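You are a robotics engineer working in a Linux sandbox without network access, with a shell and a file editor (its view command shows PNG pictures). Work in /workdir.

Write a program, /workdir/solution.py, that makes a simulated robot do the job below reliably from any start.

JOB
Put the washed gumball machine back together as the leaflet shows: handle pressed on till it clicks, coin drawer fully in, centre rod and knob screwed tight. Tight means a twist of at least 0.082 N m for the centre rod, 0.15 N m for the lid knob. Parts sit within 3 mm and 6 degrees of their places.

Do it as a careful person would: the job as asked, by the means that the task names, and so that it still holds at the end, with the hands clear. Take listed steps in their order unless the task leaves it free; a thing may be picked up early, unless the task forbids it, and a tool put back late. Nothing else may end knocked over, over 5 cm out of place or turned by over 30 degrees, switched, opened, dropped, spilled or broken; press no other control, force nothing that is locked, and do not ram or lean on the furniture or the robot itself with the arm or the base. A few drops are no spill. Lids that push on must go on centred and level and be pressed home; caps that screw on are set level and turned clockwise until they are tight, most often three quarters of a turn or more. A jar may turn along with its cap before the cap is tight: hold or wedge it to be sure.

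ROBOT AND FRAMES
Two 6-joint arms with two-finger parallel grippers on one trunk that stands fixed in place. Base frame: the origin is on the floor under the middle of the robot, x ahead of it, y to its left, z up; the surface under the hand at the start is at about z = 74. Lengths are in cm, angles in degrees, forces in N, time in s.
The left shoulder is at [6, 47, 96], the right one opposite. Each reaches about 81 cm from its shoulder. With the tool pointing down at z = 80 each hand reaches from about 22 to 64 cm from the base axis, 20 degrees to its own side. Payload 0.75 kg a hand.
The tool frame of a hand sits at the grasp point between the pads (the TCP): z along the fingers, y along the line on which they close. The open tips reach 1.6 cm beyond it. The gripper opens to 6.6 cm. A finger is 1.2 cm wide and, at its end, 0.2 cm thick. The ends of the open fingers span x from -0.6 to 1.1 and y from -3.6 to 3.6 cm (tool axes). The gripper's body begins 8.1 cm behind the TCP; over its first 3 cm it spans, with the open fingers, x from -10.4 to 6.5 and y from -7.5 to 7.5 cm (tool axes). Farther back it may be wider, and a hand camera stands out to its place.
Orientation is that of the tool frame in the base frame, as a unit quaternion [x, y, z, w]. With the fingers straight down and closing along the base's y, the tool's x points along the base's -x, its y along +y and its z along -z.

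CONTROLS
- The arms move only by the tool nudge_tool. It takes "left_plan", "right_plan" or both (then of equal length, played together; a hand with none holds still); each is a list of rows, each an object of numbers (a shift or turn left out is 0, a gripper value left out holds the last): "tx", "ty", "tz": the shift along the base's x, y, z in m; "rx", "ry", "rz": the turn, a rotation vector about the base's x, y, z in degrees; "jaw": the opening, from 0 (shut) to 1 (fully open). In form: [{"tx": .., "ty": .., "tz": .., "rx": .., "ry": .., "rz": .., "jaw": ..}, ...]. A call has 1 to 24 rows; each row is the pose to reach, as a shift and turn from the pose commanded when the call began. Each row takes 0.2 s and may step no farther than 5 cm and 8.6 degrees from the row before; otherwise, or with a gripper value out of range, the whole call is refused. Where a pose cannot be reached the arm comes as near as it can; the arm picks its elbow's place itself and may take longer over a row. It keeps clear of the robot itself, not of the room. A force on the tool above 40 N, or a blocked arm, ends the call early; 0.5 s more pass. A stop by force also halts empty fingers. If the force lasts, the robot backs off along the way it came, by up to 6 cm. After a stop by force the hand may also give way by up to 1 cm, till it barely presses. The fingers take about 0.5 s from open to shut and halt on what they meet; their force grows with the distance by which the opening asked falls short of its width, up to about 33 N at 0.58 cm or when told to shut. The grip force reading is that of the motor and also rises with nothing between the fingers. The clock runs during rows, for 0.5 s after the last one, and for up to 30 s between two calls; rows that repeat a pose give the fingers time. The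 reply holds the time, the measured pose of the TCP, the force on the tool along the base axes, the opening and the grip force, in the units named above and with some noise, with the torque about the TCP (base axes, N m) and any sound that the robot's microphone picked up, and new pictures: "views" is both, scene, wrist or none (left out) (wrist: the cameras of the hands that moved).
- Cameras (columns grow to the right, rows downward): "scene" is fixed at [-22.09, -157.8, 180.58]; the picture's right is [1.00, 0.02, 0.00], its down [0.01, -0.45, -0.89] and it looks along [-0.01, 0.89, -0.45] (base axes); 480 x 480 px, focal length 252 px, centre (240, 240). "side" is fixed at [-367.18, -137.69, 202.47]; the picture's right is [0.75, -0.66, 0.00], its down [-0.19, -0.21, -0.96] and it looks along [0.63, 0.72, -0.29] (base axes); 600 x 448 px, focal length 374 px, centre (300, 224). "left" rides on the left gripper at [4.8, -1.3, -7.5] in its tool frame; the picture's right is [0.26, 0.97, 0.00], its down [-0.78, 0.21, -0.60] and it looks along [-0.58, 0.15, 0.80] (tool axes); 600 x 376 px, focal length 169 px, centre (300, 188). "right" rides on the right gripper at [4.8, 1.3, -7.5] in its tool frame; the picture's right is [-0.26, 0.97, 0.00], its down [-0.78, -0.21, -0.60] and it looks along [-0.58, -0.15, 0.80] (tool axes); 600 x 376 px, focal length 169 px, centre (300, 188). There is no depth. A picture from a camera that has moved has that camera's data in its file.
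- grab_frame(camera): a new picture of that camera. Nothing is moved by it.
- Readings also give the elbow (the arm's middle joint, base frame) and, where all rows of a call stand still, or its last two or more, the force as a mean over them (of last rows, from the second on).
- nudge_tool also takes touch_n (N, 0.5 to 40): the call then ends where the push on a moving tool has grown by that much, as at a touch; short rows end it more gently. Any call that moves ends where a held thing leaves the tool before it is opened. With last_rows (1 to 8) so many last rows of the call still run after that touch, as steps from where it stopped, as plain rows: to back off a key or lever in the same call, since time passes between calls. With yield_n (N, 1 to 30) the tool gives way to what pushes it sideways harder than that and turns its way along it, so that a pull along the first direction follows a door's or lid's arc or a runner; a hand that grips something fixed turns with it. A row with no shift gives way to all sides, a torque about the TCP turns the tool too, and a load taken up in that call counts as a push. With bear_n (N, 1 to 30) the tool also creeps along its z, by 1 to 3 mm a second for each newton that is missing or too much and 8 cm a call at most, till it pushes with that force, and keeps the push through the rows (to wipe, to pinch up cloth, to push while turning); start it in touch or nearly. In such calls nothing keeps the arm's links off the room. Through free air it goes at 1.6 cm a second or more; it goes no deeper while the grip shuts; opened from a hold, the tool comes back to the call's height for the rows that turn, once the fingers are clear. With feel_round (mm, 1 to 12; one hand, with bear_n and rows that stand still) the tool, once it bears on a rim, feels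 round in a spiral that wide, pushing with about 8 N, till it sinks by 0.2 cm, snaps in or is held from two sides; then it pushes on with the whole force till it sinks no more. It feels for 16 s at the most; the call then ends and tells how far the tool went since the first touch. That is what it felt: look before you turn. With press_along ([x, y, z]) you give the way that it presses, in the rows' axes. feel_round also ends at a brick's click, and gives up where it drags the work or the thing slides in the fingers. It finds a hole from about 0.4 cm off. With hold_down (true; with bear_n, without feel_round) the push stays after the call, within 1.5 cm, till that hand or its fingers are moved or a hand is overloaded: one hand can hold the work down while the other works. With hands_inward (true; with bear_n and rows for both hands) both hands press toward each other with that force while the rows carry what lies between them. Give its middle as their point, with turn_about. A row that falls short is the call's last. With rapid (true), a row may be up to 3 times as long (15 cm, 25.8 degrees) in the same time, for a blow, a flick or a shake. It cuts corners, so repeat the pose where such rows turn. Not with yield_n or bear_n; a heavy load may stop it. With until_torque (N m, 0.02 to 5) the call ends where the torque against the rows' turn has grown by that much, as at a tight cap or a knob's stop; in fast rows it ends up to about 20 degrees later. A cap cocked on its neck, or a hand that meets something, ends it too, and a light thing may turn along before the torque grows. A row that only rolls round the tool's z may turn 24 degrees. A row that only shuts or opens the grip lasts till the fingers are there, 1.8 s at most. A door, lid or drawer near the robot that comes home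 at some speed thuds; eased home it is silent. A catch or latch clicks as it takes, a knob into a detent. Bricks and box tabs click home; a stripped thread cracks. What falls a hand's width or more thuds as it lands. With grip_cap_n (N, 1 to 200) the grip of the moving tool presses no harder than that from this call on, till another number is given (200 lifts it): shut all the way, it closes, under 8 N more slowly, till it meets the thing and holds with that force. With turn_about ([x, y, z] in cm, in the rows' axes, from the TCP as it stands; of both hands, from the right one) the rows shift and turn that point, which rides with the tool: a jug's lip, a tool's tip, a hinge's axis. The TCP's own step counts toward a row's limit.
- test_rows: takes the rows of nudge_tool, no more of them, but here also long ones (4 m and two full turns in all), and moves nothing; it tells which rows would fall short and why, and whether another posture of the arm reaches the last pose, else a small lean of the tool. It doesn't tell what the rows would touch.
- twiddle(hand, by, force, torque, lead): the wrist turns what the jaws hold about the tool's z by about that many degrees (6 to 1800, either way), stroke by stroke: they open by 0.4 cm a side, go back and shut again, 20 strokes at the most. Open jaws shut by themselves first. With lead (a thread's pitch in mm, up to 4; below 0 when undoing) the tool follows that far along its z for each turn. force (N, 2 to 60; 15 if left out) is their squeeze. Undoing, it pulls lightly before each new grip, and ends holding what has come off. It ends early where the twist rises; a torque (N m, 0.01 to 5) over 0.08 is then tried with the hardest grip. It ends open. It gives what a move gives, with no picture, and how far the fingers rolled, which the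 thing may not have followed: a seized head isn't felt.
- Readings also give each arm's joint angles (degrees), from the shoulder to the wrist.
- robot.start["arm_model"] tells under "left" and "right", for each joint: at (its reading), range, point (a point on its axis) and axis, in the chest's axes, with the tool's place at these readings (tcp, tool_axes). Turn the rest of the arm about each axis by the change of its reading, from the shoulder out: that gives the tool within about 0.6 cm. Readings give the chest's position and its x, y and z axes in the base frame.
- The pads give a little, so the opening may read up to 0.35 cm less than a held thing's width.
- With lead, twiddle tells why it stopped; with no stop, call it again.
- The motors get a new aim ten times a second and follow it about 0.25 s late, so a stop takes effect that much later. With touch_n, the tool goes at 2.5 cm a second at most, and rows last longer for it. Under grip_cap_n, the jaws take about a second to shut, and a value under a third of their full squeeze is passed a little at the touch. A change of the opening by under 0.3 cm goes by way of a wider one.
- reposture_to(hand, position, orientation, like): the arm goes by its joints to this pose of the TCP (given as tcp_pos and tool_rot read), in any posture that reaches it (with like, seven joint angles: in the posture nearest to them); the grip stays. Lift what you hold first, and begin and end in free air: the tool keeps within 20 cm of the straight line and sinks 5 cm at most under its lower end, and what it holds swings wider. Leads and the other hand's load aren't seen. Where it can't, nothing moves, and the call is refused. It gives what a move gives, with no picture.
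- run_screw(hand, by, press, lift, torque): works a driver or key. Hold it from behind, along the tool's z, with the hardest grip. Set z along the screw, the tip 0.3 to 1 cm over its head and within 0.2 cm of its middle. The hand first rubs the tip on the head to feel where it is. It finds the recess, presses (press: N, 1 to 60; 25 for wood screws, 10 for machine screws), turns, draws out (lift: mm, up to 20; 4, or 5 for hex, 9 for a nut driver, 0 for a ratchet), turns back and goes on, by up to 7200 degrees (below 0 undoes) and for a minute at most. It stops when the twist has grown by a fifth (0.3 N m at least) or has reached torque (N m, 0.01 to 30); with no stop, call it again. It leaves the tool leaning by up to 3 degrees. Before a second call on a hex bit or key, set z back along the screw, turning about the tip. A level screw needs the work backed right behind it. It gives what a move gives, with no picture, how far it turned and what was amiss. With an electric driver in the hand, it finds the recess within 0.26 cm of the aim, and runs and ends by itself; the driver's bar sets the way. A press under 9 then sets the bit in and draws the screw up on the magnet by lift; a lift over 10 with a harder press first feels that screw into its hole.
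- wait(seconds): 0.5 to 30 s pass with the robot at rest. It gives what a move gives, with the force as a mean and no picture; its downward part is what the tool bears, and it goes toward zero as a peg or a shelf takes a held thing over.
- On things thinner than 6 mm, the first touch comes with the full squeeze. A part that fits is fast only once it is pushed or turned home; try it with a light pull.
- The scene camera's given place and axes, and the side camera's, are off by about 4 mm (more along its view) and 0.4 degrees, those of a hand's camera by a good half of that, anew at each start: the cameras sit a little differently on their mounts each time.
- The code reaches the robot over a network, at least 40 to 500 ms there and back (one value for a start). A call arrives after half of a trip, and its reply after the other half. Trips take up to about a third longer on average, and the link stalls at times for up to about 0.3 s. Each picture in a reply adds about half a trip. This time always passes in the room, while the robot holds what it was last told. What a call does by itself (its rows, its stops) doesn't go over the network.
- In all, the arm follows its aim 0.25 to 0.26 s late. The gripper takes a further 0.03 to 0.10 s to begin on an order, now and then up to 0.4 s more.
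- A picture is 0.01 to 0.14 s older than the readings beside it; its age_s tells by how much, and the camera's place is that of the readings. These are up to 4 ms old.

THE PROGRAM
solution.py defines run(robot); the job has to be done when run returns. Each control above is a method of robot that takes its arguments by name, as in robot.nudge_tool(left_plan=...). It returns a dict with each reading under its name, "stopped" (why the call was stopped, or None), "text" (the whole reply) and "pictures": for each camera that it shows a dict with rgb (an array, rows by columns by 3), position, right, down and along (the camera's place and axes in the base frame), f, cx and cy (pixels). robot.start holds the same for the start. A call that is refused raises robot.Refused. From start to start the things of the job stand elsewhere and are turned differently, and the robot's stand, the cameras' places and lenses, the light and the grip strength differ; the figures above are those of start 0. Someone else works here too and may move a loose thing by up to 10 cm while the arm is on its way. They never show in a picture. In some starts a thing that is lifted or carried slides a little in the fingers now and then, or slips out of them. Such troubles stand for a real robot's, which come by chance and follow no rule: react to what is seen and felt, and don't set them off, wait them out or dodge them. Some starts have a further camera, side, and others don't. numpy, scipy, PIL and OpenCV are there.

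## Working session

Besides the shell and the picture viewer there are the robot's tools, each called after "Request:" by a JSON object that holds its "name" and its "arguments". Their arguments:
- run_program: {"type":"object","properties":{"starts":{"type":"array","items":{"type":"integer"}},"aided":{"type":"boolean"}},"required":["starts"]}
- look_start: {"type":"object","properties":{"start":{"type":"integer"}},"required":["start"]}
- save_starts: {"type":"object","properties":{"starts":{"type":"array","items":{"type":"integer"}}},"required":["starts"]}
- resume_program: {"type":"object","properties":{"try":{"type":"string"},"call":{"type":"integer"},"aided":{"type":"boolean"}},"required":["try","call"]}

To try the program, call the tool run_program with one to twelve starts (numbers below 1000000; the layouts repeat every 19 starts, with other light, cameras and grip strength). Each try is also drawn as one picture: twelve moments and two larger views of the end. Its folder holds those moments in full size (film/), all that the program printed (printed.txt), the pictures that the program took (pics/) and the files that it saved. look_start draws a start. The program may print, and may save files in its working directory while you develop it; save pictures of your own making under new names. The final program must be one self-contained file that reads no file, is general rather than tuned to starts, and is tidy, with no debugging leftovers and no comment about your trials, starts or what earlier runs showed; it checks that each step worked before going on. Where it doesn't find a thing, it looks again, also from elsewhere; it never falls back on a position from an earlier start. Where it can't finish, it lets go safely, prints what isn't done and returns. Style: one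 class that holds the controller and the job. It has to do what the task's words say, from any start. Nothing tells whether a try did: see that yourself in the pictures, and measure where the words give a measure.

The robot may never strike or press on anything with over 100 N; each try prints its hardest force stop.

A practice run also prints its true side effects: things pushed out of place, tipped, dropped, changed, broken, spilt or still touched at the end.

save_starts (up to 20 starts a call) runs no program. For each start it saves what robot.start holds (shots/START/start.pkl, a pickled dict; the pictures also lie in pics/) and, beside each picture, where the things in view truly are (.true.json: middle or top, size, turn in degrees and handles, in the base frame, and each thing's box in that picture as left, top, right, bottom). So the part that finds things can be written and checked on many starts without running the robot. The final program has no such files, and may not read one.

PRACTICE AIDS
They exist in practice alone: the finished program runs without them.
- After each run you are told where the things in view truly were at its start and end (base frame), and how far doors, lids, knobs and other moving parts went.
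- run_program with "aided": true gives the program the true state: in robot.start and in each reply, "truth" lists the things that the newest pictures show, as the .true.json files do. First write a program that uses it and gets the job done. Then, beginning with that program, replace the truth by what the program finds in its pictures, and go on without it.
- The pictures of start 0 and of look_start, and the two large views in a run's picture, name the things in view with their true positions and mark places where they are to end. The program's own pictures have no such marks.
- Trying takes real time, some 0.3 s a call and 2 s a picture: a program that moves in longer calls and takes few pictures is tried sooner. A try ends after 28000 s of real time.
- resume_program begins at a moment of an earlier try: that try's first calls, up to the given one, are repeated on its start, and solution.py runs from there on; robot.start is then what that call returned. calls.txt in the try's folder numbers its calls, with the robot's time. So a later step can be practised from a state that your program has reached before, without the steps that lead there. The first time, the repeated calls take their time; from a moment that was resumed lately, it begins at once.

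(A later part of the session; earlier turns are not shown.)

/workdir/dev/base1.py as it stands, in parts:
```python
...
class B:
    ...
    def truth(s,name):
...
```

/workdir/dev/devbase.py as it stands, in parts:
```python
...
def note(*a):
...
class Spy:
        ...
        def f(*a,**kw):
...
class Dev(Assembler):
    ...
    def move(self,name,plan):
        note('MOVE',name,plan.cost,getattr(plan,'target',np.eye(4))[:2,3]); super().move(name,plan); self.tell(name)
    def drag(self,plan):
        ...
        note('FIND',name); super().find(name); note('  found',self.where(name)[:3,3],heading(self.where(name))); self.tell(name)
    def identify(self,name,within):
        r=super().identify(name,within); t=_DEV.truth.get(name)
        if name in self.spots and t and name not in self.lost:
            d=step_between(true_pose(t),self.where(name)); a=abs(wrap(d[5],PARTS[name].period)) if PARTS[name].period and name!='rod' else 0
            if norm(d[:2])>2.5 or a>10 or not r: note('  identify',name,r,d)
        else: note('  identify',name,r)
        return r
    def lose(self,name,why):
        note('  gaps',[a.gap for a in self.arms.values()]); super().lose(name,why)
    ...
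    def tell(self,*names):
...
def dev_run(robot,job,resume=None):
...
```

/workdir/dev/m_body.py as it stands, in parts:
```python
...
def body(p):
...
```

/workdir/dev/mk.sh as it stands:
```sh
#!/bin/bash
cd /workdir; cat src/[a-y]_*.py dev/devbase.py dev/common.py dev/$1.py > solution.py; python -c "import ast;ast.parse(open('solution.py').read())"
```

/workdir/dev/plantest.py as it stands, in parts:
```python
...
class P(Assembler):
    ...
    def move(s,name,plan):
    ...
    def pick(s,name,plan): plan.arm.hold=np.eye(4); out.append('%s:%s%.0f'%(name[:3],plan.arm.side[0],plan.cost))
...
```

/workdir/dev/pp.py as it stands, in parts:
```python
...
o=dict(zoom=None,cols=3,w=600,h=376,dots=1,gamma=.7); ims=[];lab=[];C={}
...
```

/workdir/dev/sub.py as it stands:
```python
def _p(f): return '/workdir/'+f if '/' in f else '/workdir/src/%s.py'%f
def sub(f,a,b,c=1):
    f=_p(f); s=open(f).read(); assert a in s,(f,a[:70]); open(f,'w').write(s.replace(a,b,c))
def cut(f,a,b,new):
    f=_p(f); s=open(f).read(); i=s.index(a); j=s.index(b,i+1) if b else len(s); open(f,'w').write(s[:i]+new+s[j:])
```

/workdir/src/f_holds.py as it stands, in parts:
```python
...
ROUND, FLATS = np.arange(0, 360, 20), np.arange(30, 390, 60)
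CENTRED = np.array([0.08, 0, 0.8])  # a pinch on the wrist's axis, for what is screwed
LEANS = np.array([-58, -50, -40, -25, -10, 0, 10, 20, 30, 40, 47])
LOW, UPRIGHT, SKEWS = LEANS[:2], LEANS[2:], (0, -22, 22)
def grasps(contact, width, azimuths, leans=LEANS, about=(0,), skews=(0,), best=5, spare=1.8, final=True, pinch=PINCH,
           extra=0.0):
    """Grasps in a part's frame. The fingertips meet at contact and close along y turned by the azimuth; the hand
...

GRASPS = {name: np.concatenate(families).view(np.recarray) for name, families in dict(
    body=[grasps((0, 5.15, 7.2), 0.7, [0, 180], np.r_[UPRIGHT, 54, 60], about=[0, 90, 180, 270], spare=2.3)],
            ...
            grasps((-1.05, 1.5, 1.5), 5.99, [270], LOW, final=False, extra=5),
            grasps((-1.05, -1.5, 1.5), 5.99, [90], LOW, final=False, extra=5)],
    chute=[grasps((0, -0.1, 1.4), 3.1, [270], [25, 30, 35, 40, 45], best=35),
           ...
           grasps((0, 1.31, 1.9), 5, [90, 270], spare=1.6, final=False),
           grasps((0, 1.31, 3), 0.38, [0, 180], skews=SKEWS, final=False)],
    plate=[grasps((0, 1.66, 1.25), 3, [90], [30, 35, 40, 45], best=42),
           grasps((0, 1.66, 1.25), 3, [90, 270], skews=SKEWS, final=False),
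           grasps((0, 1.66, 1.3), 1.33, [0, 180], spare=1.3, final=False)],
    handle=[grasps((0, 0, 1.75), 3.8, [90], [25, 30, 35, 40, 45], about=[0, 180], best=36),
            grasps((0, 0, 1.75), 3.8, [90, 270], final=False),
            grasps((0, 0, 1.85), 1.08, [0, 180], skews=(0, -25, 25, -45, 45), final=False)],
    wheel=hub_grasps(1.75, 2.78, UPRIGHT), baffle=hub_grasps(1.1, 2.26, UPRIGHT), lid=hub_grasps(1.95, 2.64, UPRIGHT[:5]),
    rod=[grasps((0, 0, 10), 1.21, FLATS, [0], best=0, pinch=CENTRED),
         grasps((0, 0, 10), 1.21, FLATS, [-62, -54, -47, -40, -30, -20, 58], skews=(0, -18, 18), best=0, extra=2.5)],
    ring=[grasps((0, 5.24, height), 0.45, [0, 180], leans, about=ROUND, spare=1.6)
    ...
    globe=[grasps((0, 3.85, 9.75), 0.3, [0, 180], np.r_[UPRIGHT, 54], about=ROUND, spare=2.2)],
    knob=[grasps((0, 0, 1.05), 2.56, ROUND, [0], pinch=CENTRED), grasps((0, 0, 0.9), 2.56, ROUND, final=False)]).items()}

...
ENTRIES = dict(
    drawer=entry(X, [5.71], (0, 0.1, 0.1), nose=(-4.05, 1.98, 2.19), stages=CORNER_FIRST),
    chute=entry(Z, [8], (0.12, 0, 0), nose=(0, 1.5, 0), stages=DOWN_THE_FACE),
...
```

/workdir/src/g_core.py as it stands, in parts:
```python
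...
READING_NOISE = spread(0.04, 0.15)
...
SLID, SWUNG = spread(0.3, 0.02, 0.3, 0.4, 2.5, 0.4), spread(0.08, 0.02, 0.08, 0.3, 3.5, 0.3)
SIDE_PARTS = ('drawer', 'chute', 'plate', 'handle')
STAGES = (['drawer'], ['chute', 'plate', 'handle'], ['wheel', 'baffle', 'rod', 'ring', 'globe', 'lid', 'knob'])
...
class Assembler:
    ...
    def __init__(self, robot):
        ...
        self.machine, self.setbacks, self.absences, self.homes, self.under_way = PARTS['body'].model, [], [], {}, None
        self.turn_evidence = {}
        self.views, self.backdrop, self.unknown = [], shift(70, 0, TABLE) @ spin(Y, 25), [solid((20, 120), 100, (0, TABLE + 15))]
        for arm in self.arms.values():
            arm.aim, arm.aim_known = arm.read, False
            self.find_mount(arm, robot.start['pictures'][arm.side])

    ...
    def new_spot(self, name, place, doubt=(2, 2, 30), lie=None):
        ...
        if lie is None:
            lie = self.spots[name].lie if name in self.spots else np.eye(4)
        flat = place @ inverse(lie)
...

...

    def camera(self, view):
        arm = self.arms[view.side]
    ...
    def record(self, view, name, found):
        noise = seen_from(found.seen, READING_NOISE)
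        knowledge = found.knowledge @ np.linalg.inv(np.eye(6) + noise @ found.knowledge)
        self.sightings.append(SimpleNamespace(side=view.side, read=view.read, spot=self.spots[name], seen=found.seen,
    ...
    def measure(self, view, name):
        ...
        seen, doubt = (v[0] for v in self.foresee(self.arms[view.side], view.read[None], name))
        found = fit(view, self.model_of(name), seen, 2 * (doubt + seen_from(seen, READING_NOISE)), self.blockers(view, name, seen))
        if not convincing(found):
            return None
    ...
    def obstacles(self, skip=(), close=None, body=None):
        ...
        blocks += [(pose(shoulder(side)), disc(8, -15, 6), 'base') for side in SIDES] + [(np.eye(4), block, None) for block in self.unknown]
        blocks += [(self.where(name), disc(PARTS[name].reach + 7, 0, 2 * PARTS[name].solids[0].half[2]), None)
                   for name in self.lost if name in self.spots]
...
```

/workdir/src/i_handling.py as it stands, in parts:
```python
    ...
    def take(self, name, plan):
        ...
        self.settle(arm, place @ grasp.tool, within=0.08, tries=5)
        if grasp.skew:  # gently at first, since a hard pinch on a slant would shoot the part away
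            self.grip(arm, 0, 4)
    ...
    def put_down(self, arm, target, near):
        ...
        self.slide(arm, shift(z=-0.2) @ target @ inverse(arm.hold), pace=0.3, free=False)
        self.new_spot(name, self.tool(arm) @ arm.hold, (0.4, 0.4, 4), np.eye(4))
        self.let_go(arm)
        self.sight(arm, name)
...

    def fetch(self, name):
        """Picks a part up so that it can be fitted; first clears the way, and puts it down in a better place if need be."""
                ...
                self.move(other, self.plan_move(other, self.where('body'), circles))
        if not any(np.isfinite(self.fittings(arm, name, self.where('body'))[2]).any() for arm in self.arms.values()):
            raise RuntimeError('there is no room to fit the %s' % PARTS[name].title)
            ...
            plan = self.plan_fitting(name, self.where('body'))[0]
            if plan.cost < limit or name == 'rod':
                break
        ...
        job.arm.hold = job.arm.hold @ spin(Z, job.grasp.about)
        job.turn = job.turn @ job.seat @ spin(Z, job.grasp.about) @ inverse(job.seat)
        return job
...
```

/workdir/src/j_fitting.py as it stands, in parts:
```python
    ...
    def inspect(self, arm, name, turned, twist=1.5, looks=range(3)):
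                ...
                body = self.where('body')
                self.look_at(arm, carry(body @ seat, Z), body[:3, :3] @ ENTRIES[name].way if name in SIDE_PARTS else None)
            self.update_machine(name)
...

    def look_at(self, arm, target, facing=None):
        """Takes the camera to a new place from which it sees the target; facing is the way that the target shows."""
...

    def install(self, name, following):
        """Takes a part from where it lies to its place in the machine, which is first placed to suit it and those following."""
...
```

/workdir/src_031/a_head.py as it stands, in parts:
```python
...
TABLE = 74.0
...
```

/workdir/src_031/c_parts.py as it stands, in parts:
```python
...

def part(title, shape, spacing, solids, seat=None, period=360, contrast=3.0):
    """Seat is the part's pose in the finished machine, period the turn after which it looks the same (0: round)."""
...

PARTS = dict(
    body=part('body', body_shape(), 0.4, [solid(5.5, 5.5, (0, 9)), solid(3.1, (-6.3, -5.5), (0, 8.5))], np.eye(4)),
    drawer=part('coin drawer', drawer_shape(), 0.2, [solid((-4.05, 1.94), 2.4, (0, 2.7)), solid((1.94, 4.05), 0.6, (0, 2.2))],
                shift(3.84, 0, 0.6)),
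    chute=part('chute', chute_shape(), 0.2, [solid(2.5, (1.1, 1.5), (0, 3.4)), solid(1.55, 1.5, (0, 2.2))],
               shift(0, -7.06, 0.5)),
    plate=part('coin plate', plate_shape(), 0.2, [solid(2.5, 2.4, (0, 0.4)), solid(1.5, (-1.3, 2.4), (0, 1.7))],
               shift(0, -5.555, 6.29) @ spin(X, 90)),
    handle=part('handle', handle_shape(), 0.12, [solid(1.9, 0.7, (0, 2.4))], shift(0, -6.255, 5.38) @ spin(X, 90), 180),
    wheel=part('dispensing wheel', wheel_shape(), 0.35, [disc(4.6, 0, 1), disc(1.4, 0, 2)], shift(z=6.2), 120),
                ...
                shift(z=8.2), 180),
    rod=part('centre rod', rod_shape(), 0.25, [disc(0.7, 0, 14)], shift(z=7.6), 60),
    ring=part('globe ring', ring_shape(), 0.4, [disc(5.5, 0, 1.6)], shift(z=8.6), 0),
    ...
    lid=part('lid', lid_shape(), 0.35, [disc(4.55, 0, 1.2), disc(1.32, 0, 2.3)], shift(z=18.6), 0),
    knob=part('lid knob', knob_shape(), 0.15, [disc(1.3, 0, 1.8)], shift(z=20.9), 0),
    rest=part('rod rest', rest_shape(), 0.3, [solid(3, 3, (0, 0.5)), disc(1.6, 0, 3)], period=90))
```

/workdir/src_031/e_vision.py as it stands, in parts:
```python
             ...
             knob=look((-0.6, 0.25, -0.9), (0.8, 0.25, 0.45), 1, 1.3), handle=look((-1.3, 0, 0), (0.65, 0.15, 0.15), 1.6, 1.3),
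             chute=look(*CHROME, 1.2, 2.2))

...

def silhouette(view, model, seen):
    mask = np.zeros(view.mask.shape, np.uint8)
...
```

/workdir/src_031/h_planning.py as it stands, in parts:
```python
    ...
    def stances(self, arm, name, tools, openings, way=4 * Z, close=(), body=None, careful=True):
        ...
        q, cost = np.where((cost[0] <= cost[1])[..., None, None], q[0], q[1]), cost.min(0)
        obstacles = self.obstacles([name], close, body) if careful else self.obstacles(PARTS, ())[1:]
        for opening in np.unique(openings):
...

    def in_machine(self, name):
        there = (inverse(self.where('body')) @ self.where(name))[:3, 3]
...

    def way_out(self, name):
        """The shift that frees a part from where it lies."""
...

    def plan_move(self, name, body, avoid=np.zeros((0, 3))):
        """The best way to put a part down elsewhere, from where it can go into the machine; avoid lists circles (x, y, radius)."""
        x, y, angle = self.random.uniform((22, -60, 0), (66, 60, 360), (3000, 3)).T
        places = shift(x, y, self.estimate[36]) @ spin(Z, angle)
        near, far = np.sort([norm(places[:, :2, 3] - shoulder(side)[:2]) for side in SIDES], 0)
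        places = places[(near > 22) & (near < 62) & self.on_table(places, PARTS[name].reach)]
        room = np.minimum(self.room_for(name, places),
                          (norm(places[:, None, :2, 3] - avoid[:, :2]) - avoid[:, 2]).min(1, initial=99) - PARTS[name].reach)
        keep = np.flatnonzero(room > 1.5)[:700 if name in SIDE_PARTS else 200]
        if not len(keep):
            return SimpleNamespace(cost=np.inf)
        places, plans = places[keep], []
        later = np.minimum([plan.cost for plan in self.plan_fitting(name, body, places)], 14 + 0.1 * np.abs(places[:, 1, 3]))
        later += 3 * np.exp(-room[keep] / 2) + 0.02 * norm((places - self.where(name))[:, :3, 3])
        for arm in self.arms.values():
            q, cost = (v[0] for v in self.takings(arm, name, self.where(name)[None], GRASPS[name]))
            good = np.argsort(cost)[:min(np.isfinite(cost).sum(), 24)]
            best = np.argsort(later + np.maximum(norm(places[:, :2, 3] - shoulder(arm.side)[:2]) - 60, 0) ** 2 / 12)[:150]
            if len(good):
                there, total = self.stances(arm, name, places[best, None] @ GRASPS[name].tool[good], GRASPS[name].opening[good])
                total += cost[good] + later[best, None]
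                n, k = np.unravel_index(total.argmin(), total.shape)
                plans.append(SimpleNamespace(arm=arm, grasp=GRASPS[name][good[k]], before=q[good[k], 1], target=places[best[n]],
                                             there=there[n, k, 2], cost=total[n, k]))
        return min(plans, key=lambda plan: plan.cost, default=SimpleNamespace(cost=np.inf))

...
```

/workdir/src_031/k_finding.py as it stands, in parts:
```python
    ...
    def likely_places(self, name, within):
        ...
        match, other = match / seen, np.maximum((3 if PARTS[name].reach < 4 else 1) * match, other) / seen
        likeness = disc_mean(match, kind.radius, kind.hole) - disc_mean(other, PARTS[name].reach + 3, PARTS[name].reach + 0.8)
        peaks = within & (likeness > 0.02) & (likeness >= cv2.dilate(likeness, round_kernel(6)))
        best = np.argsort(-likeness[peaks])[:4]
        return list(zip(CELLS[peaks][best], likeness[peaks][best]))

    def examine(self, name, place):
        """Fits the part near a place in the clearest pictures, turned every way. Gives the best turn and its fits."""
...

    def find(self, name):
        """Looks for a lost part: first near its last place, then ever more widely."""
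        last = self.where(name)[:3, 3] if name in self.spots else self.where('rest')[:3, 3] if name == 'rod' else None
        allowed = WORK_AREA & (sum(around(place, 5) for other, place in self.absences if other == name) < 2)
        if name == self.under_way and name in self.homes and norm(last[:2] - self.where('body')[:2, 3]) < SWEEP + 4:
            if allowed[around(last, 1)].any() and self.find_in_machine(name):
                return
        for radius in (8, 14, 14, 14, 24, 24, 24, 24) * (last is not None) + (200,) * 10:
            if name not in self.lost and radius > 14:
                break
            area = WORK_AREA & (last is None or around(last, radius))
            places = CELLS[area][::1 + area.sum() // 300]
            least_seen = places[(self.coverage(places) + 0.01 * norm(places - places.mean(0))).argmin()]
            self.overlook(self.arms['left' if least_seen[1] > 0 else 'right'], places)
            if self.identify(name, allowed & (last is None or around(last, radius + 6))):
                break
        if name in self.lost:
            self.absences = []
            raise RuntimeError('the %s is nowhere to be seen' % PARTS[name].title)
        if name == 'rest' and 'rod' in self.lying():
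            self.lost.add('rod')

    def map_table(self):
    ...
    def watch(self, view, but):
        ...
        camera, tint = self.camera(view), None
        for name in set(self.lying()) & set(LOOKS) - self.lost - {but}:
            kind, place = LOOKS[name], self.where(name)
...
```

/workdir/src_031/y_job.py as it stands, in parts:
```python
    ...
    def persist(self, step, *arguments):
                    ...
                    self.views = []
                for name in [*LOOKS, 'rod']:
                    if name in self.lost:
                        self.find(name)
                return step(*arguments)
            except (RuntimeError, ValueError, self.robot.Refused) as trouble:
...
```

```bash
cd /workdir && export OMP_NUM_THREADS=1; cat > /tmp/e.py <<'E'
exec(open('/workdir/dev/sub.py').read())
cut('c_parts','def part(title',"PARTS = dict(",'''def resting(shape, tumble):
    """The pose in which a shape lies on the table after this turn, with its middle over the origin."""
    corners = shape[0].reshape(-1, 3) @ turn(tumble).T
    low, high = corners.min(0), corners.max(0)
    return pose(-np.r_[(low + high)[:2] / 2, low[2]], turn(tumble))


def is_tumbled(place):
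    return place[2, 2] < 0.85


def part(title, shape, spacing, solids, seat=None, period=360, contrast=3.0, tumbles=(), standing=np.eye(4)):
    """Seat is the part's pose in the finished machine, period the turn after which it looks the same (0: round).
    Its lies on the table are the standing one, and those after each of the tumbles that it may take if it falls."""
    return SimpleNamespace(title=title, shape=shape, model=sampled(shape, spacing, contrast), solids=solids, seat=seat, period=period,
                           reach=norm(shape[1][:, :2]).max(), lies=[standing] + [resting(shape, tumble) for tumble in tumbles])


''')
sub('c_parts',"shift(3.84, 0, 0.6)),","shift(3.84, 0, 0.6), tumbles=[(0, -90, 0), (90, -7, 0), (-90, -7, 0), (0, -175, 0)]),")
sub('c_parts',"shift(0, -7.06, 0.5)),","shift(0, -7.06, 0.5), tumbles=[(-90, 0, 0), (90, 0, 0), (155, 0, 0), (31, 85, 0), (31, -85, 0)]),")
sub('c_parts',"shift(0, -5.555, 6.29) @ spin(X, 90)),","shift(0, -5.555, 6.29) @ spin(X, 90), tumbles=[(-93, 0, 0), (178, 0, 0)]),")
sub('c_parts',"shift(0, -6.255, 5.38) @ spin(X, 90), 180),","shift(0, -6.255, 5.38) @ spin(X, 90), 180,\n                tumbles=[(97, 0, 0), (0, 43, 0), (0, 90, 0), (180, 0, 0)]),")
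sub('c_parts',"shift(z=7.6), 60),","shift(z=7.6), 60, tumbles=[(0, 90, 0)], standing=shift(z=0.9)),")
sub('c_parts',"shift(z=20.9), 0),","shift(z=20.9), 0, tumbles=[(90, 0, 0), (180, 0, 0)]),")
sub('f_holds',"LEANS = np.array(","TIPS = np.array([0.37, 0, 1.25])  # a pinch for what lies very low\nLEANS = np.array(")
sub('f_holds',"GRASPS = {name",'''def all_round(contact, width, azimuth, leans=np.arange(-180, 180, 15), final=False):
    """Grasps from all round one closing line, for a part that has tumbled."""
    return grasps(contact, width, [azimuth, azimuth + 180], leans, spare=1.6, final=final, pinch=TIPS, extra=3)


GRASPS = {name''')
sub('f_holds',"[90], LOW, final=False, extra=5)],","[90], LOW, final=False, extra=5), all_round((-2.3, 0, 1.1), 3.96, 0)],")
sub('f_holds',"0.38, [0, 180], skews=SKEWS, final=False)],","0.38, [0, 180], skews=SKEWS, final=False), all_round((0, 1.31, 1.9), 5, 90)],")
sub('f_holds',"1.33, [0, 180], spare=1.3, final=False)],","1.33, [0, 180], spare=1.3, final=False), all_round((0, 0.5, 0.25), 5, 90)],")
sub('f_holds',"skews=(0, -25, 25, -45, 45), final=False)],","skews=(0, -25, 25, -45, 45), final=False), all_round((0, 0, 1.65), 3.8, 90)],")
sub('f_holds',"best=0, extra=2.5)],","best=0, extra=2.5),\n         all_round((0, 0, 10), 1.4, 0, [-62, -54, -47, -40, 47, 58], final=True), all_round((0, 0, 7), 1.4, 0, np.arange(45, 140, 15))],")
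sub('f_holds',"grasps((0, 0, 0.9), 2.56, ROUND, final=False)]","grasps((0, 0, 0.9), 2.56, ROUND, final=False),\n          all_round((0, 0, 0.85), 2.56, 90)]")
sub('g_core',"SIDE_PARTS = (","WOBBLE = spread(0.1, 2.5)  # doubt of how a tumbled part lies\nSIDE_PARTS = (")
sub('g_core',"        self.turn_evidence = {}\n","        self.turn_evidence, self.touched = {}, set()\n")
sub('g_core',"    def camera(self, view):",'''    def middle(self, name):
        """The place on the table under a part's middle."""
        return np.r_[self.estimate[self.spots[name].at[:2]], TABLE]

    def in_machine(self, name):
        raised = carry(self.where(name), PARTS[name].model['point'])[:, 2].min() > self.estimate[36] + 0.4
        return raised and norm((self.where(name) - self.where('body'))[:2, 3]) < SWEEP

    def tumbled(self, name):
        return is_tumbled(self.where(name)) and not self.in_machine(name)

    def wobble(self, name):
        return seen_from(self.spots[name].lie, WOBBLE) * self.tumbled(name)

    def camera(self, view):''')
cut('h_planning',"    def in_machine(self","    def way_out","")
sub('g_core',"noise = seen_from(found.seen, READING_NOISE)\n","noise = seen_from(found.seen, READING_NOISE) + 4 * self.wobble(name)\n")
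sub('g_core',"""        found = fit(view, self.model_of(name), seen, 2 * (doubt + seen_from(seen, READING_NOISE)), self.blockers(view, name, seen))
""","""        doubt = 2 * (doubt + seen_from(seen, READING_NOISE)) + self.wobble(name)
        found = fit(view, self.model_of(name), seen, doubt, self.blockers(view, name, seen))
""")
sub('g_core',"""        blocks += [(self.where(name), disc(PARTS[name].reach + 7, 0, 2 * PARTS[name].solids[0].half[2]), None)""",
"""        blocks += [(pose(self.where(name)[:3, 3]), disc(PARTS[name].reach + 7, 0, 2 * PARTS[name].solids[0].half[2]), None)""")
sub('h_planning',"""        obstacles = self.obstacles([name], close, body) if careful""","""        tips = carry(tools, [(-0.1, 0, 1.56), (0.85, 0, 1.56)])[..., 2].min(-1) - np.abs(tools[..., 2, 1]) * openings / 2
        cost[tips < self.estimate[36] - 0.1] = np.inf
        obstacles = self.obstacles([name], close, body) if careful""")
cut('h_planning',"    def plan_move(","        for arm in self.arms.values():\n            q, cost = (v[0] for v in self.takings(arm, name, self.where(name)[None], GRASPS[name]))",'''    def plan_move(self, name, body, avoid=np.zeros((0, 3))):
        """The best way to put a part down elsewhere, from where it can go into the machine; avoid lists circles (x, y, radius).
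        A tumbled part is brought as near to standing as one grasp allows."""
        lies = [lie for lie in PARTS[name].lies if (self.tumbled(name) if is_tumbled(lie) else name != 'rod')]
        plans = (self.plan_laying(name, lie, body, avoid) for lie in lies)
        return next((plan for plan in plans if np.isfinite(plan.cost)), SimpleNamespace(cost=np.inf))

    def plan_laying(self, name, lie, body, avoid):
        x, y, angle = self.random.uniform((22, -60, 0), (66, 60, 360), (3000, 3)).T
        places, size = shift(x, y, self.estimate[36]) @ spin(Z, angle), max(PARTS[name].reach, LOOKS[name].radius)
        near, far = np.sort([norm(places[:, :2, 3] - shoulder(side)[:2]) for side in SIDES], 0)
        places = places[(near > 22) & (near < 62) & self.on_table(places, size)]
        room = np.minimum(self.room_for(name, places @ lie), (norm(places[:, None, :2, 3] - avoid[:, :2]) - avoid[:, 2]).min(1, initial=99) - size)
        keep = np.flatnonzero(room > 1.5)[:700 if name in SIDE_PARTS and not is_tumbled(lie) else 200]
        if not len(keep):
            return SimpleNamespace(cost=np.inf)
        places, plans = places[keep] @ lie, []
        if is_tumbled(lie) and name != 'rod':
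            righting = GRASPS[name][np.abs(GRASPS[name].lean) < 55]
            later = np.min([self.takings(arm, name, places, righting)[1].min(1) for arm in self.arms.values()], 0)
        else:
            later = [plan.cost for plan in self.plan_fitting(name, body, places)]
        later = np.minimum(later, 14 + 0.1 * np.abs(places[:, 1, 3]))
        later += 3 * np.exp(-room[keep] / 2) + 0.02 * norm((places - self.where(name))[:, :3, 3])
''')
sub('i_handling',"""        self.new_spot(name, self.tool(arm) @ arm.hold, (0.4, 0.4, 4), np.eye(4))
""","""        self.new_spot(name, self.tool(arm) @ arm.hold, (0.4, 0.4, 4), max(PARTS[name].lies, key=lambda lie: lie[2, :3] @ target[2, :3]))
""")
sub('i_handling',"""        if grasp.skew:  # gently""","""        self.touched.add(name)
        if grasp.skew:  # gently""")
cut('i_handling',"    def fetch(self","        if not any(np.isfinite",'''    def make_room(self, name, body=None):
        """Clears away what hinders taking a part, or fitting it into the body."""
        _, hits, circles = self.hindrances(name, body)
        for other in hits:
            self.move(other, self.plan_move(other, self.where('body'), circles))

    def stand_up(self, name):
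        for _ in range(5):
            if not self.tumbled(name):
                return
            self.make_room(name)
            self.move(name, self.plan_move(name, self.where('body')))
        raise RuntimeError('the %s does not stand up' % PARTS[name].title)

    def fetch(self, name):
        """Picks a part up so that it can be fitted; first clears the way, and puts it down in a better place if need be."""
        self.make_room(name, self.where('body'))
        self.make_room(name)
''')
sub('i_handling',"if plan.cost < limit or name == 'rod':","if plan.cost < limit:")
sub('i_handling',"""        job.turn = job.turn @ job.seat""","""        self.homes[name] = None if self.homes[name] is None else self.homes[name] @ spin(Z, job.grasp.about)
        job.turn = job.turn @ job.seat""")
sub('e_vision',"chute=look(*CHROME, 1.2, 2.2))","chute=look(*CHROME, 1.2, 2.2), rod=look(*CHROME, 0.8, 7))")
sub('e_vision',"def silhouette(",'''def bar_mean(values, length):
    """The greatest mean along a bar through each cell, less that beside the bar."""
    across = [np.meshgrid(*[np.arange(-14, 15) * CELL] * 2)] * 18 
    x, y = np.meshgrid(*[np.arange(-14, 15) * CELL] * 2)
    means = []
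    for a in np.radians(np.arange(0, 180, 10)):
        inside, across = np.abs(x * np.cos(a) + y * np.sin(a)) < length / 2, np.abs(y * np.cos(a) - x * np.sin(a))
        bar, beside = inside & (across < 0.6), inside & (across > 1.3) & (across < 2.3)
        means.append(cv2.filter2D(values, -1, bar / bar.sum() - beside / beside.sum()))
    return np.max(means, 0)


def silhouette('''.replace("    across = [np.meshgrid(*[np.arange(-14, 15) * CELL] * 2)] * 18 \n",""))
sub('k_finding',"""        likeness = disc_mean(match, kind.radius, kind.hole) - disc_mean(other, PARTS[name].reach + 3, PARTS[name].reach + 0.8)
""","""        likeness = disc_mean(match, kind.radius, kind.hole) - disc_mean(other, PARTS[name].reach + 3, PARTS[name].reach + 0.8)
        if name == 'rod':
            likeness = bar_mean(match, 10)
""")
cut('k_finding',"    def examine(","    def find(",'''    def examine(self, name, place, lies):
        """Fits the part near a place in the clearest pictures, in these lies and turned every way. Gives the best and its fits."""
        part, place = PARTS[name], np.r_[place[:2], TABLE]
        doubt = 1 if is_tumbled(lies[-1]) else 0.3 if name == 'rod' else 1.2 if name in ('body', 'globe', 'plate') else 0.7
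        self.new_spot(name, pose(place), (doubt, doubt, 9), np.eye(4))
        near = place + np.outer([1, -1, 0, 0], X * part.reach) / 2 + np.outer([0, 0, 1, -1], Y * part.reach) / 2 + Z
        clear = np.array([clearness(view, self.camera(view), near).mean() for view in self.views])
        options = [SimpleNamespace(lie=lie, period=360 if is_tumbled(lie) else part.period or 1, angle=a, fits=[], evidence=0)
                   for lie in lies for a in np.arange(0, 360 if is_tumbled(lie) else part.period or 1, 30)]
        for view in [self.views[k] for k in np.argsort(-clear)[:3] if clear[k] > 0.25 * clear.max()]:
            (seen,), (unsure,) = self.foresee(self.arms[view.side], view.read[None], name)
            unsure, blockers = unsure + seen_from(seen, READING_NOISE), self.blockers(view, name, seen)
            for option in options:
                turned, odd = spin(Z, option.angle) @ option.lie, is_tumbled(option.lie)
                found = fit(view, self.model_of(name), seen @ turned, seen_from(turned, unsure + odd * WOBBLE), blockers)
                if found.worth > -0.5:
                    option.angle += heading(inverse(seen) @ found.seen @ inverse(turned)) / (len(option.fits) + 1)
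                    option.evidence += found.evidence - 0.04 * odd * found.weight
                    option.fits.append((view, found))
            ranked, options = sorted(options, key=lambda option: -option.evidence), []
            for option in ranked:
                if len(options) < 3 + 2 * len(lies) and all(
                        o.lie is not option.lie or abs(wrap(option.angle - o.angle, o.period)) > 12 for o in options):
                    options.append(option)
        best = options[0]
        best.worth = np.average([0] + [f.worth for _, f in best.fits], weights=[8] + [f.weight for _, f in best.fits])
        best.place = pose(place) @ spin(Z, best.angle) @ best.lie
        best.sure = best.worth > 0.45 and (name == 'rod' or all(o.evidence < 0.87 * best.evidence for o in options[1:]))
        return best

    def identify(self, name, within):
        """Looks for a part in the pictures at hand and gives it a spot if it is there. Tells whether that is beyond doubt."""
        old, results, lies = self.spots.get(name), [], PARTS[name].lies[:None if name in self.touched else 1]
        for other in self.lying():
            if other not in (name, *self.lost):
                within = within & ~around(self.middle(other), 0.6 * (PARTS[other].reach + PARTS[name].reach))
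        places = self.likely_places(name, within)
        if old and within[around(self.middle(name), 1)].any() and all(norm(place - self.middle(name)) > 1.5 for place, _ in places):
            places.append((self.middle(name), 0.1))
        places = [(*found, lies[name == 'rod':]) for found in places]
        if name == 'rod' and 'rest' in self.spots:
            places.insert(0, (self.middle('rest'), 0.3, lies[:1]))
        for place, likeness, possible in places:
            bonus = 0.5 * min(likeness, 0.5)
            if possible and all(result.score < 0.8 + bonus for result in results):
                results.append(self.examine(name, place, possible))
                results[-1].score = results[-1].worth + bonus
        best = max(results, key=lambda result: result.score, default=None)
        if best is None or best.worth < 0.33:
            self.spots.pop(name, None)
            if old:
                self.spots[name] = old
            return False
        self.new_spot(name, best.place, (2, 2, 12), best.lie)
        self.lost.discard(name)
        self.turn_evidence.pop(name, None)
        if PARTS[name].period == 360 and not is_tumbled(best.lie):
            self.turn_evidence[name] = np.array([12., 0, 0, 0])
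        for view, found in best.fits:
            if convincing(found):
                self.record(view, name, found)
        return best.sure

    def survey(self):
        """Looks over the table and finds the parts; doubtful ones count as lost, to be looked for more closely."""
        for arm in self.arms.values():
            half = (np.abs(CELLS[..., 0] - 50) < 30) & (np.abs(CELLS[..., 1] + 28 * SIDES[arm.side]) < 34)
            for _ in range(6):
                self.overlook(arm, CELLS[::8, ::8][half[::8, ::8]])
        self.lost = {name for name in LOOKS if not self.identify(name, WORK_AREA)}

    def look_closely(self, name):
        """Tells from near views how a part lies that may have tumbled."""
        place, views = self.middle(name), []
        arm = min(self.arms.values(), key=lambda arm: norm(shoulder(arm.side) - place))
        self.park(self.other(arm))
        for _ in range(3):
            if self.look_at(arm, place + Z, earlier=views):
                views.append(self.picture(arm))
        self.views = views or self.views
        self.identify(name, around(place, 3))

''')
cut('k_finding',"    def find(","        if name == 'rest' and",'''    def find(self, name):
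        """Looks for a lost part: first near its last place, then ever more widely."""
        last = next((self.middle(known) for known in (name, 'rest')[:1 + (name == 'rod')] if known in self.spots), None)
        allowed = WORK_AREA & (sum(around(place, 5) for other, place in self.absences if other == name) < 2)
        carried = name == self.under_way and name in self.homes
        if carried and norm(last - self.middle('body')) < SWEEP + 4 and allowed[around(last, 1)].any() and self.find_in_machine(name):
            return
        for radius in (8, 14, 14, 14, 24, 24, 24, 24) * (last is not None) + (200,) * 10:
            if name not in self.lost and radius > 14:
                break
            area = WORK_AREA & (last is None or around(last, radius))
            places = CELLS[area][::1 + area.sum() // 300]
            least_seen = places[(self.coverage(places) + 0.01 * norm(places - places.mean(0))).argmin()]
            self.overlook(self.arms['left' if least_seen[1] > 0 else 'right'], places)
            if self.identify(name, allowed & (last is None or around(last, radius + 6))):
                break
        if name in self.lost and not (carried and self.find_in_machine(name)):
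            self.absences = []
            raise RuntimeError('the %s is nowhere to be seen' % PARTS[name].title)
        if name in self.touched and len(PARTS[name].lies) > 1 and not self.in_machine(name):
            self.look_closely(name)
''')
sub('k_finding',"for name in set(self.lying()) & set(LOOKS) - self.lost - {but}:","for name in set(self.lying()) - self.lost - {but, 'rod'}:")
cut('j_fitting',"    def look_at(","    def install(",'''    def look_at(self, arm, target, facing=np.zeros(3), earlier=()):
        """Takes the camera to a new place from which it sees the target, unlike the earlier views; facing is the way that
        the target shows. Tells whether there is such a place."""
        q, eyes = self.viewpoints(arm, target, [15, 19, 24], [30, 45, 60, 75])
        if len(q):
            sight, cameras = unit(eyes - target), [self.tool(arm) @ arm.mount] + [self.camera(view) for view in earlier]
            cost = self.effort(arm, q) + (0.3 if earlier else 0.15) * norm(eyes - target) - 3 * sight @ facing
            cost += sum(4 * (angle_between(sight, camera[:3, 3] - target) < 25) for camera in cameras)
            self.travel(arm, q[cost.argmin()], OPEN)
        return len(q) > 0

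''')
sub('j_fitting',"body[:3, :3] @ ENTRIES[name].way if name in SIDE_PARTS else None)","body[:3, :3] @ ENTRIES[name].way * (name in SIDE_PARTS))")
sub('y_job',"""                for name in [*LOOKS, 'rod']:
                    if name in self.lost:
                        self.find(name)
""","""                for name in LOOKS:
                    if name in self.lost:
                        self.find(name)
                for name in set(self.lying()) - {'rod'}:
                    self.stand_up(name)
""")
E
python /tmp/e.py; grep -n "\.spacing" src/*.py dev/*.py | head; cat dev/plantest.py | head -40; cat dev/pp.py
```

```text
# planning only, on the surveyed layouts
exec(open('/workdir/dev/off.py').read())
class P(Assembler):
    def find_mount(s,arm,p): arm.mount=inverse(tool_at(arm.side,arm.read))@given_pose(p)
    def move(s,name,plan):
        if not np.isfinite(plan.cost): raise RuntimeError('no move '+name)
        out.append('mv:%s(%s %.0f%s)'%(name,plan.arm.side[0],plan.cost,'k'*(not np.allclose(plan.grasp.tool,plan.grasp.approach)))); s.new_spot(name,jit(plan.target,.2,2))
    def drag(s,plan): e=jit(plan.way[-1],.5,3); out.append('DRAG(%s %.0f,%.0f,%.0f c%.0f)'%(plan.arm.side[0],e[0,3],e[1,3],heading(e),plan.cost)); s.new_spot('body',e)
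    def pick(s,name,plan): plan.arm.hold=np.eye(4); out.append('%s:%s%.0f'%(name[:3],plan.arm.side[0],plan.cost))
RND=np.random.default_rng(0)
def jit(p,a,b): return shift(*RND.normal(0,a,2))@p@spin(Z,RND.normal(0,b))
def make(n):
    me=P(SimpleNamespace(start=pickle.load(open(f'/workdir/shots/0/start.pkl','rb'))))
    me.__dict__.update(pickle.load(open('/workdir/dev/state%d.pkl'%n,'rb'))); return me
out=[]
if __name__=='__main__':
  for n in eval(sys.argv[1]):
    t=time.time(); out=[]; me=make(n); b=me.where('body'); out.append('(%.0f,%.0f,%.0f)'%(b[0,3],b[1,3],heading(b)))
    for names in STAGES:
        for i,k in enumerate(names):
            for attempt in range(2):
                try:
                    if k in (*SIDE_PARTS,'wheel'): me.bring_body(names[i:])
                    me.fetch(k); break
                except RuntimeError as e: out.append('!!'+str(e))
            me.fitted.append(k)
    print(n,' '.join(out),'%.0fs'%(time.time()-t),flush=True)
# python dev/pp.py run:id ... [zoom=name]
exec(open('/workdir/dev/pics.py').read().split("if __name__")[0])
o=dict(zoom=None,cols=3,w=600,h=376,dots=1,gamma=.7); ims=[];lab=[];C={}
for a in sys.argv[1:]:
    if '=' in a: k,v=a.split('='); o[k]=v if k=='zoom' else eval(v)
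for a in [a for a in sys.argv[1:] if ':' in a]:
    r,ids=a.split(':'); r=r.replace('s','_start'); L=getlog(r)['log']
    for i in ids.split(','):
        e=L[int(i)]; F={}
        for f in e['fits']:
            if f['name'] not in F or f['evidence']>F[f['name']]['evidence']: F[f['name']]=f
        ims.append(overlay(dict(e,fits=list(F.values())),o['zoom'],o['gamma'],(o['w'],o['h']),o['dots'])); lab.append('%s:%d %s '%(r[-7:],int(i)%len(L),e['side'][0])+' '.join('%s %.2f'%(f['name'],f['worth']) for f in F.values()))
sheet(ims,'/tmp/a.png',o['cols'],1,False,labels=lab)
```

```bash
cd /workdir && export OMP_NUM_THREADS=1; cat > /tmp/e.py <<'E'
exec(open('/workdir/dev/sub.py').read())
cut('g_core',"    def in_machine(self","    def tumbled",'''    def in_machine(self, name):
        return not any(np.array_equal(self.spots[name].lie, lie) for lie in PARTS[name].lies)

''')
sub('g_core',"if name in self.spots else np.eye(4)","if name in self.spots else PARTS[name].lies[0]")
sub('dev/devbase.py',"""    def identify(self,name,within):
        r=super().identify(name,within); t=_DEV.truth.get(name)
        if name in self.spots and t and name not in self.lost:
""","""    def identify(self,name,within):
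        c=time.process_time(); r=super().identify(name,within); t=_DEV.truth.get(name)
        if name in self.touched and name not in self.lost:
            note('  identify',name,r,'lie',[k for k,l in enumerate(PARTS[name].lies) if np.array_equal(l,self.spots[name].lie)],self.middle(name)[:2],self.estimate[self.spots[name].at[2]],'views',[getattr(v,'number',0) for v in self.views],'cpu',time.process_time()-c)
        elif name in self.spots and t and name not in self.lost:
""")
sub('dev/devbase.py',"    def lose(self,name,why):","""    def examine(self,name,place,lies):
        r=super().examine(name,place,lies)
        if name in self.touched: note('     examine',place[:2],'worth',r.worth,'ev',r.evidence,'lie',[k for k,l in enumerate(PARTS[name].lies) if l is r.lie],r.angle)
        return r
    def lose(self,name,why):""")
sub('dev/devbase.py',"getattr(plan,'target',np.eye(4))[:2,3])","getattr(plan,'target',np.eye(4))[:2,3],'up',getattr(plan,'target',np.eye(4))[2,:3])")
E
python /tmp/e.py; cat > dev/xd.py <<'E'
SEQ=[[('handle',[1]),('knob',[1]),('plate',[1,2]),('chute',[1]),('drawer',[2]),('rod',[])],
     [('handle',[1,4]),('knob',[1,2]),('chute',[2,3]),('drawer',[1,4]),('handle',[2]),('rod',[])],
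     [('handle',[3]),('chute',[4]),('plate',[1]),('chute',[2]),('knob',[1]),('rod',[])]]
def job(me):
    me.persist(me.survey); me.persist(me.map_table)
    for arm in reversed(me.arms.values()): me.persist(me.calibrate,arm)
    for name,seq in SEQ[KIND if KIND is not None else int(abs(me.where('body')[0,3])*7)%3]:
        note('TEST',name,seq)
        try:
            if name=='rod':
                me.persist(me.bring_body,['wheel']); me.under_way='rod'
                arm=me.fetch('rod').arm; me.slide(arm,shift(1.2,.5,1)@me.tool(arm))
            else:
                for k,i in enumerate(seq):
                    me.make_room(name)
                    plan=me.plan_laying(name,PARTS[name].lies[i],me.where('body'),np.zeros((0,3)))
                    if k<len(seq)-1 or not np.isfinite(plan.cost): me.move(name,plan); continue
                    arm=plan.arm; me.pick(name,plan); me.travel(arm,posture_near(arm.side,shift(z=3)@plan.target@inverse(arm.hold),plan.there))
                    me.slide(arm,shift(z=1.5)@plan.target@inverse(arm.hold))
            arm.held=None; me.grip(arm,arm.gap+2); arm.held=name; me.lose_hold(arm)
        except RuntimeError as e: note('setup',e)
        me.robot.wait(seconds=1)
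        first=[True]
        def step():
            if name=='rod': me.install('rod',[])
        try:
            for arm in me.arms.values(): me.free_hand(arm)
            me.persist(step)
        except RuntimeError as e: note('FAILED',name); print('FAILED',name); me.lost.discard(name); me.spots.pop(name,None)
        note('END',name); me.tell(name)
KIND=0
def run(robot): dev_run(robot,job)
E
dev/mk.sh xd; timeout 200 python dev/plantest.py '[3,11]'
```

```text
Traceback (most recent call last):
  File "/workdir/dev/plantest.py", line 24, in <module>
    me.fetch(k); break
    ~~~~~~~~^^^
  File "all", line 1817, in fetch
KeyError: 'drawer'
```

```bash
cd /workdir && export OMP_NUM_THREADS=1; cat > /tmp/e.py <<'E'
exec(open('/workdir/dev/sub.py').read())
sub('i_handling',"""        self.homes[name] = None if self.homes[name] is None else self.homes[name] @ spin(Z, job.grasp.about)
""","""        if self.homes.get(name) is not None:
            self.homes[name] = self.homes[name] @ spin(Z, job.grasp.about)
""")
E
python /tmp/e.py; dev/mk.sh xd; (timeout 300 python dev/plantest.py '[3,5]' &  timeout 300 python dev/plantest.py '[11,8]'; wait)
```

```text
3 (57,-3,112) mv:drawer(l 6) mv:handle(r 17) DRAG(r 32,-7,50 c4) mv:globe(l 3) dra:l2 DRAG(r 30,-7,151 c0) chu:l3 DRAG(r 31,-7,150 c0) mv:plate(l 3) pla:l1 mv:handle(r 5) han:l2 whe:l1 baf:r0 rod:r0 rin:l2 glo:l2 lid:l2 kno:r1 34s
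11 (44,-11,-147) DRAG(r 36,-11,65 c1) mv:handle(l 16) mv:drawer(r 20k) dra:l3 DRAG(r 35,-7,170 c0) chu:l2 mv:plate(r 6) pla:l1 mv:handle(l 2) han:l1 whe:l2 baf:r0 rod:r3 rin:l2 glo:l3 lid:l3 mv:knob(r 5) kno:r1 35s
8 (53,-10,-97) mv:drawer(r 4) dra:r1 DRAG(r 49,-14,-114 c1) chu:r2 mv:plate(r 2) pla:r1 mv:handle(r 4) han:l3 DRAG(r 39,-7,-113 c0) whe:l3 baf:r0 rod:r8 rin:l2 glo:l6 lid:l4 kno:r1 31s
5 (46,-15,-55) DRAG(r 44,-10,-87 c0) dra:r1 DRAG(r 33,-7,33 c0) mv:chute(l 17) mv:chute(r 3) chu:r1 mv:plate(r 2) pla:r1 han:r1 whe:l2 baf:r2 rod:r4 rin:l2 glo:l3 lid:l2 kno:r0 39s
```

Request:
{"name": "run_program", "arguments": {"starts": [0], "aided": true}}

```text
start 0: the program ran to its end; ended at 1667 s after 600 calls; force stops 0; side effects: none; picture: runs/032_start0/film.png
truly, at the start (base frame, cm): gumball machine body middle [43.9, -4.8, 78.5], turned -8.0 degrees; coin drawer middle [36.2, -29.2, 75.3], turned -167.0 degrees; gumball chute middle [62.3, 0.1, 75.7], turned 102.0 degrees; coin plate middle [45.8, -16.7, 74.8], turned -74.0 degrees; dispensing wheel middle [36.5, 14.1, 75.0], turned -152.0 degrees; baffle plate middle [61.0, -30.3, 74.7], turned 98.0 degrees; globe ring middle [58.9, 29.9, 74.8], turned 136.0 degrees; gumball globe middle [55.9, 14.1, 79.0], turned 1.0 degrees; globe lid middle [37.7, 40.3, 75.1], turned 162.0 degrees; turning handle middle [62.7, -18.0, 75.2], turned 129.0 degrees; centre rod middle [47.3, -26.9, 81.9], turned -68.0 degrees; rod rest middle [47.3, -26.9, 75.5], turned -68.0 degrees
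truly, at the end (base frame, cm): gumball machine body middle [36.0, -8.0, 78.5], turned -30.0 degrees; coin drawer middle [32.4, -34.0, 75.3], turned 175.0 degrees; gumball chute middle [62.3, 0.1, 75.7], turned 102.0 degrees; coin plate middle [29.2, -41.1, 74.8], turned -172.0 degrees; dispensing wheel middle [36.5, 14.1, 75.0], turned -152.0 degrees; baffle plate middle [61.4, -30.6, 74.7], turned 104.0 degrees; globe ring middle [58.9, 29.9, 74.8], turned 136.0 degrees; gumball globe middle [43.5, 26.5, 79.0], turned -41.0 degrees; globe lid middle [37.7, 40.3, 75.1], turned 162.0 degrees; turning handle middle [62.7, -18.0, 75.2], turned 129.0 degrees; centre rod middle [37.2, -10.3, 82.8], turned 158.0 degrees; lid knob middle [53.7, -7.2, 74.9], turned 40.0 degrees; rod rest middle [47.2, -26.9, 75.5], turned -68.0 degrees
T382 the coin plate is not where it was
T879 the centre rod is not where it was
T924 the centre rod is not where it was
T1391 the centre rod does not go in
T1496 the centre rod is not on its thread
T1541 the centre rod is out of reach
T1648 the centre rod is out of reach
T1660 the centre rod is out of reach
T1666 the centre rod is out of reach
FAILED rod
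```

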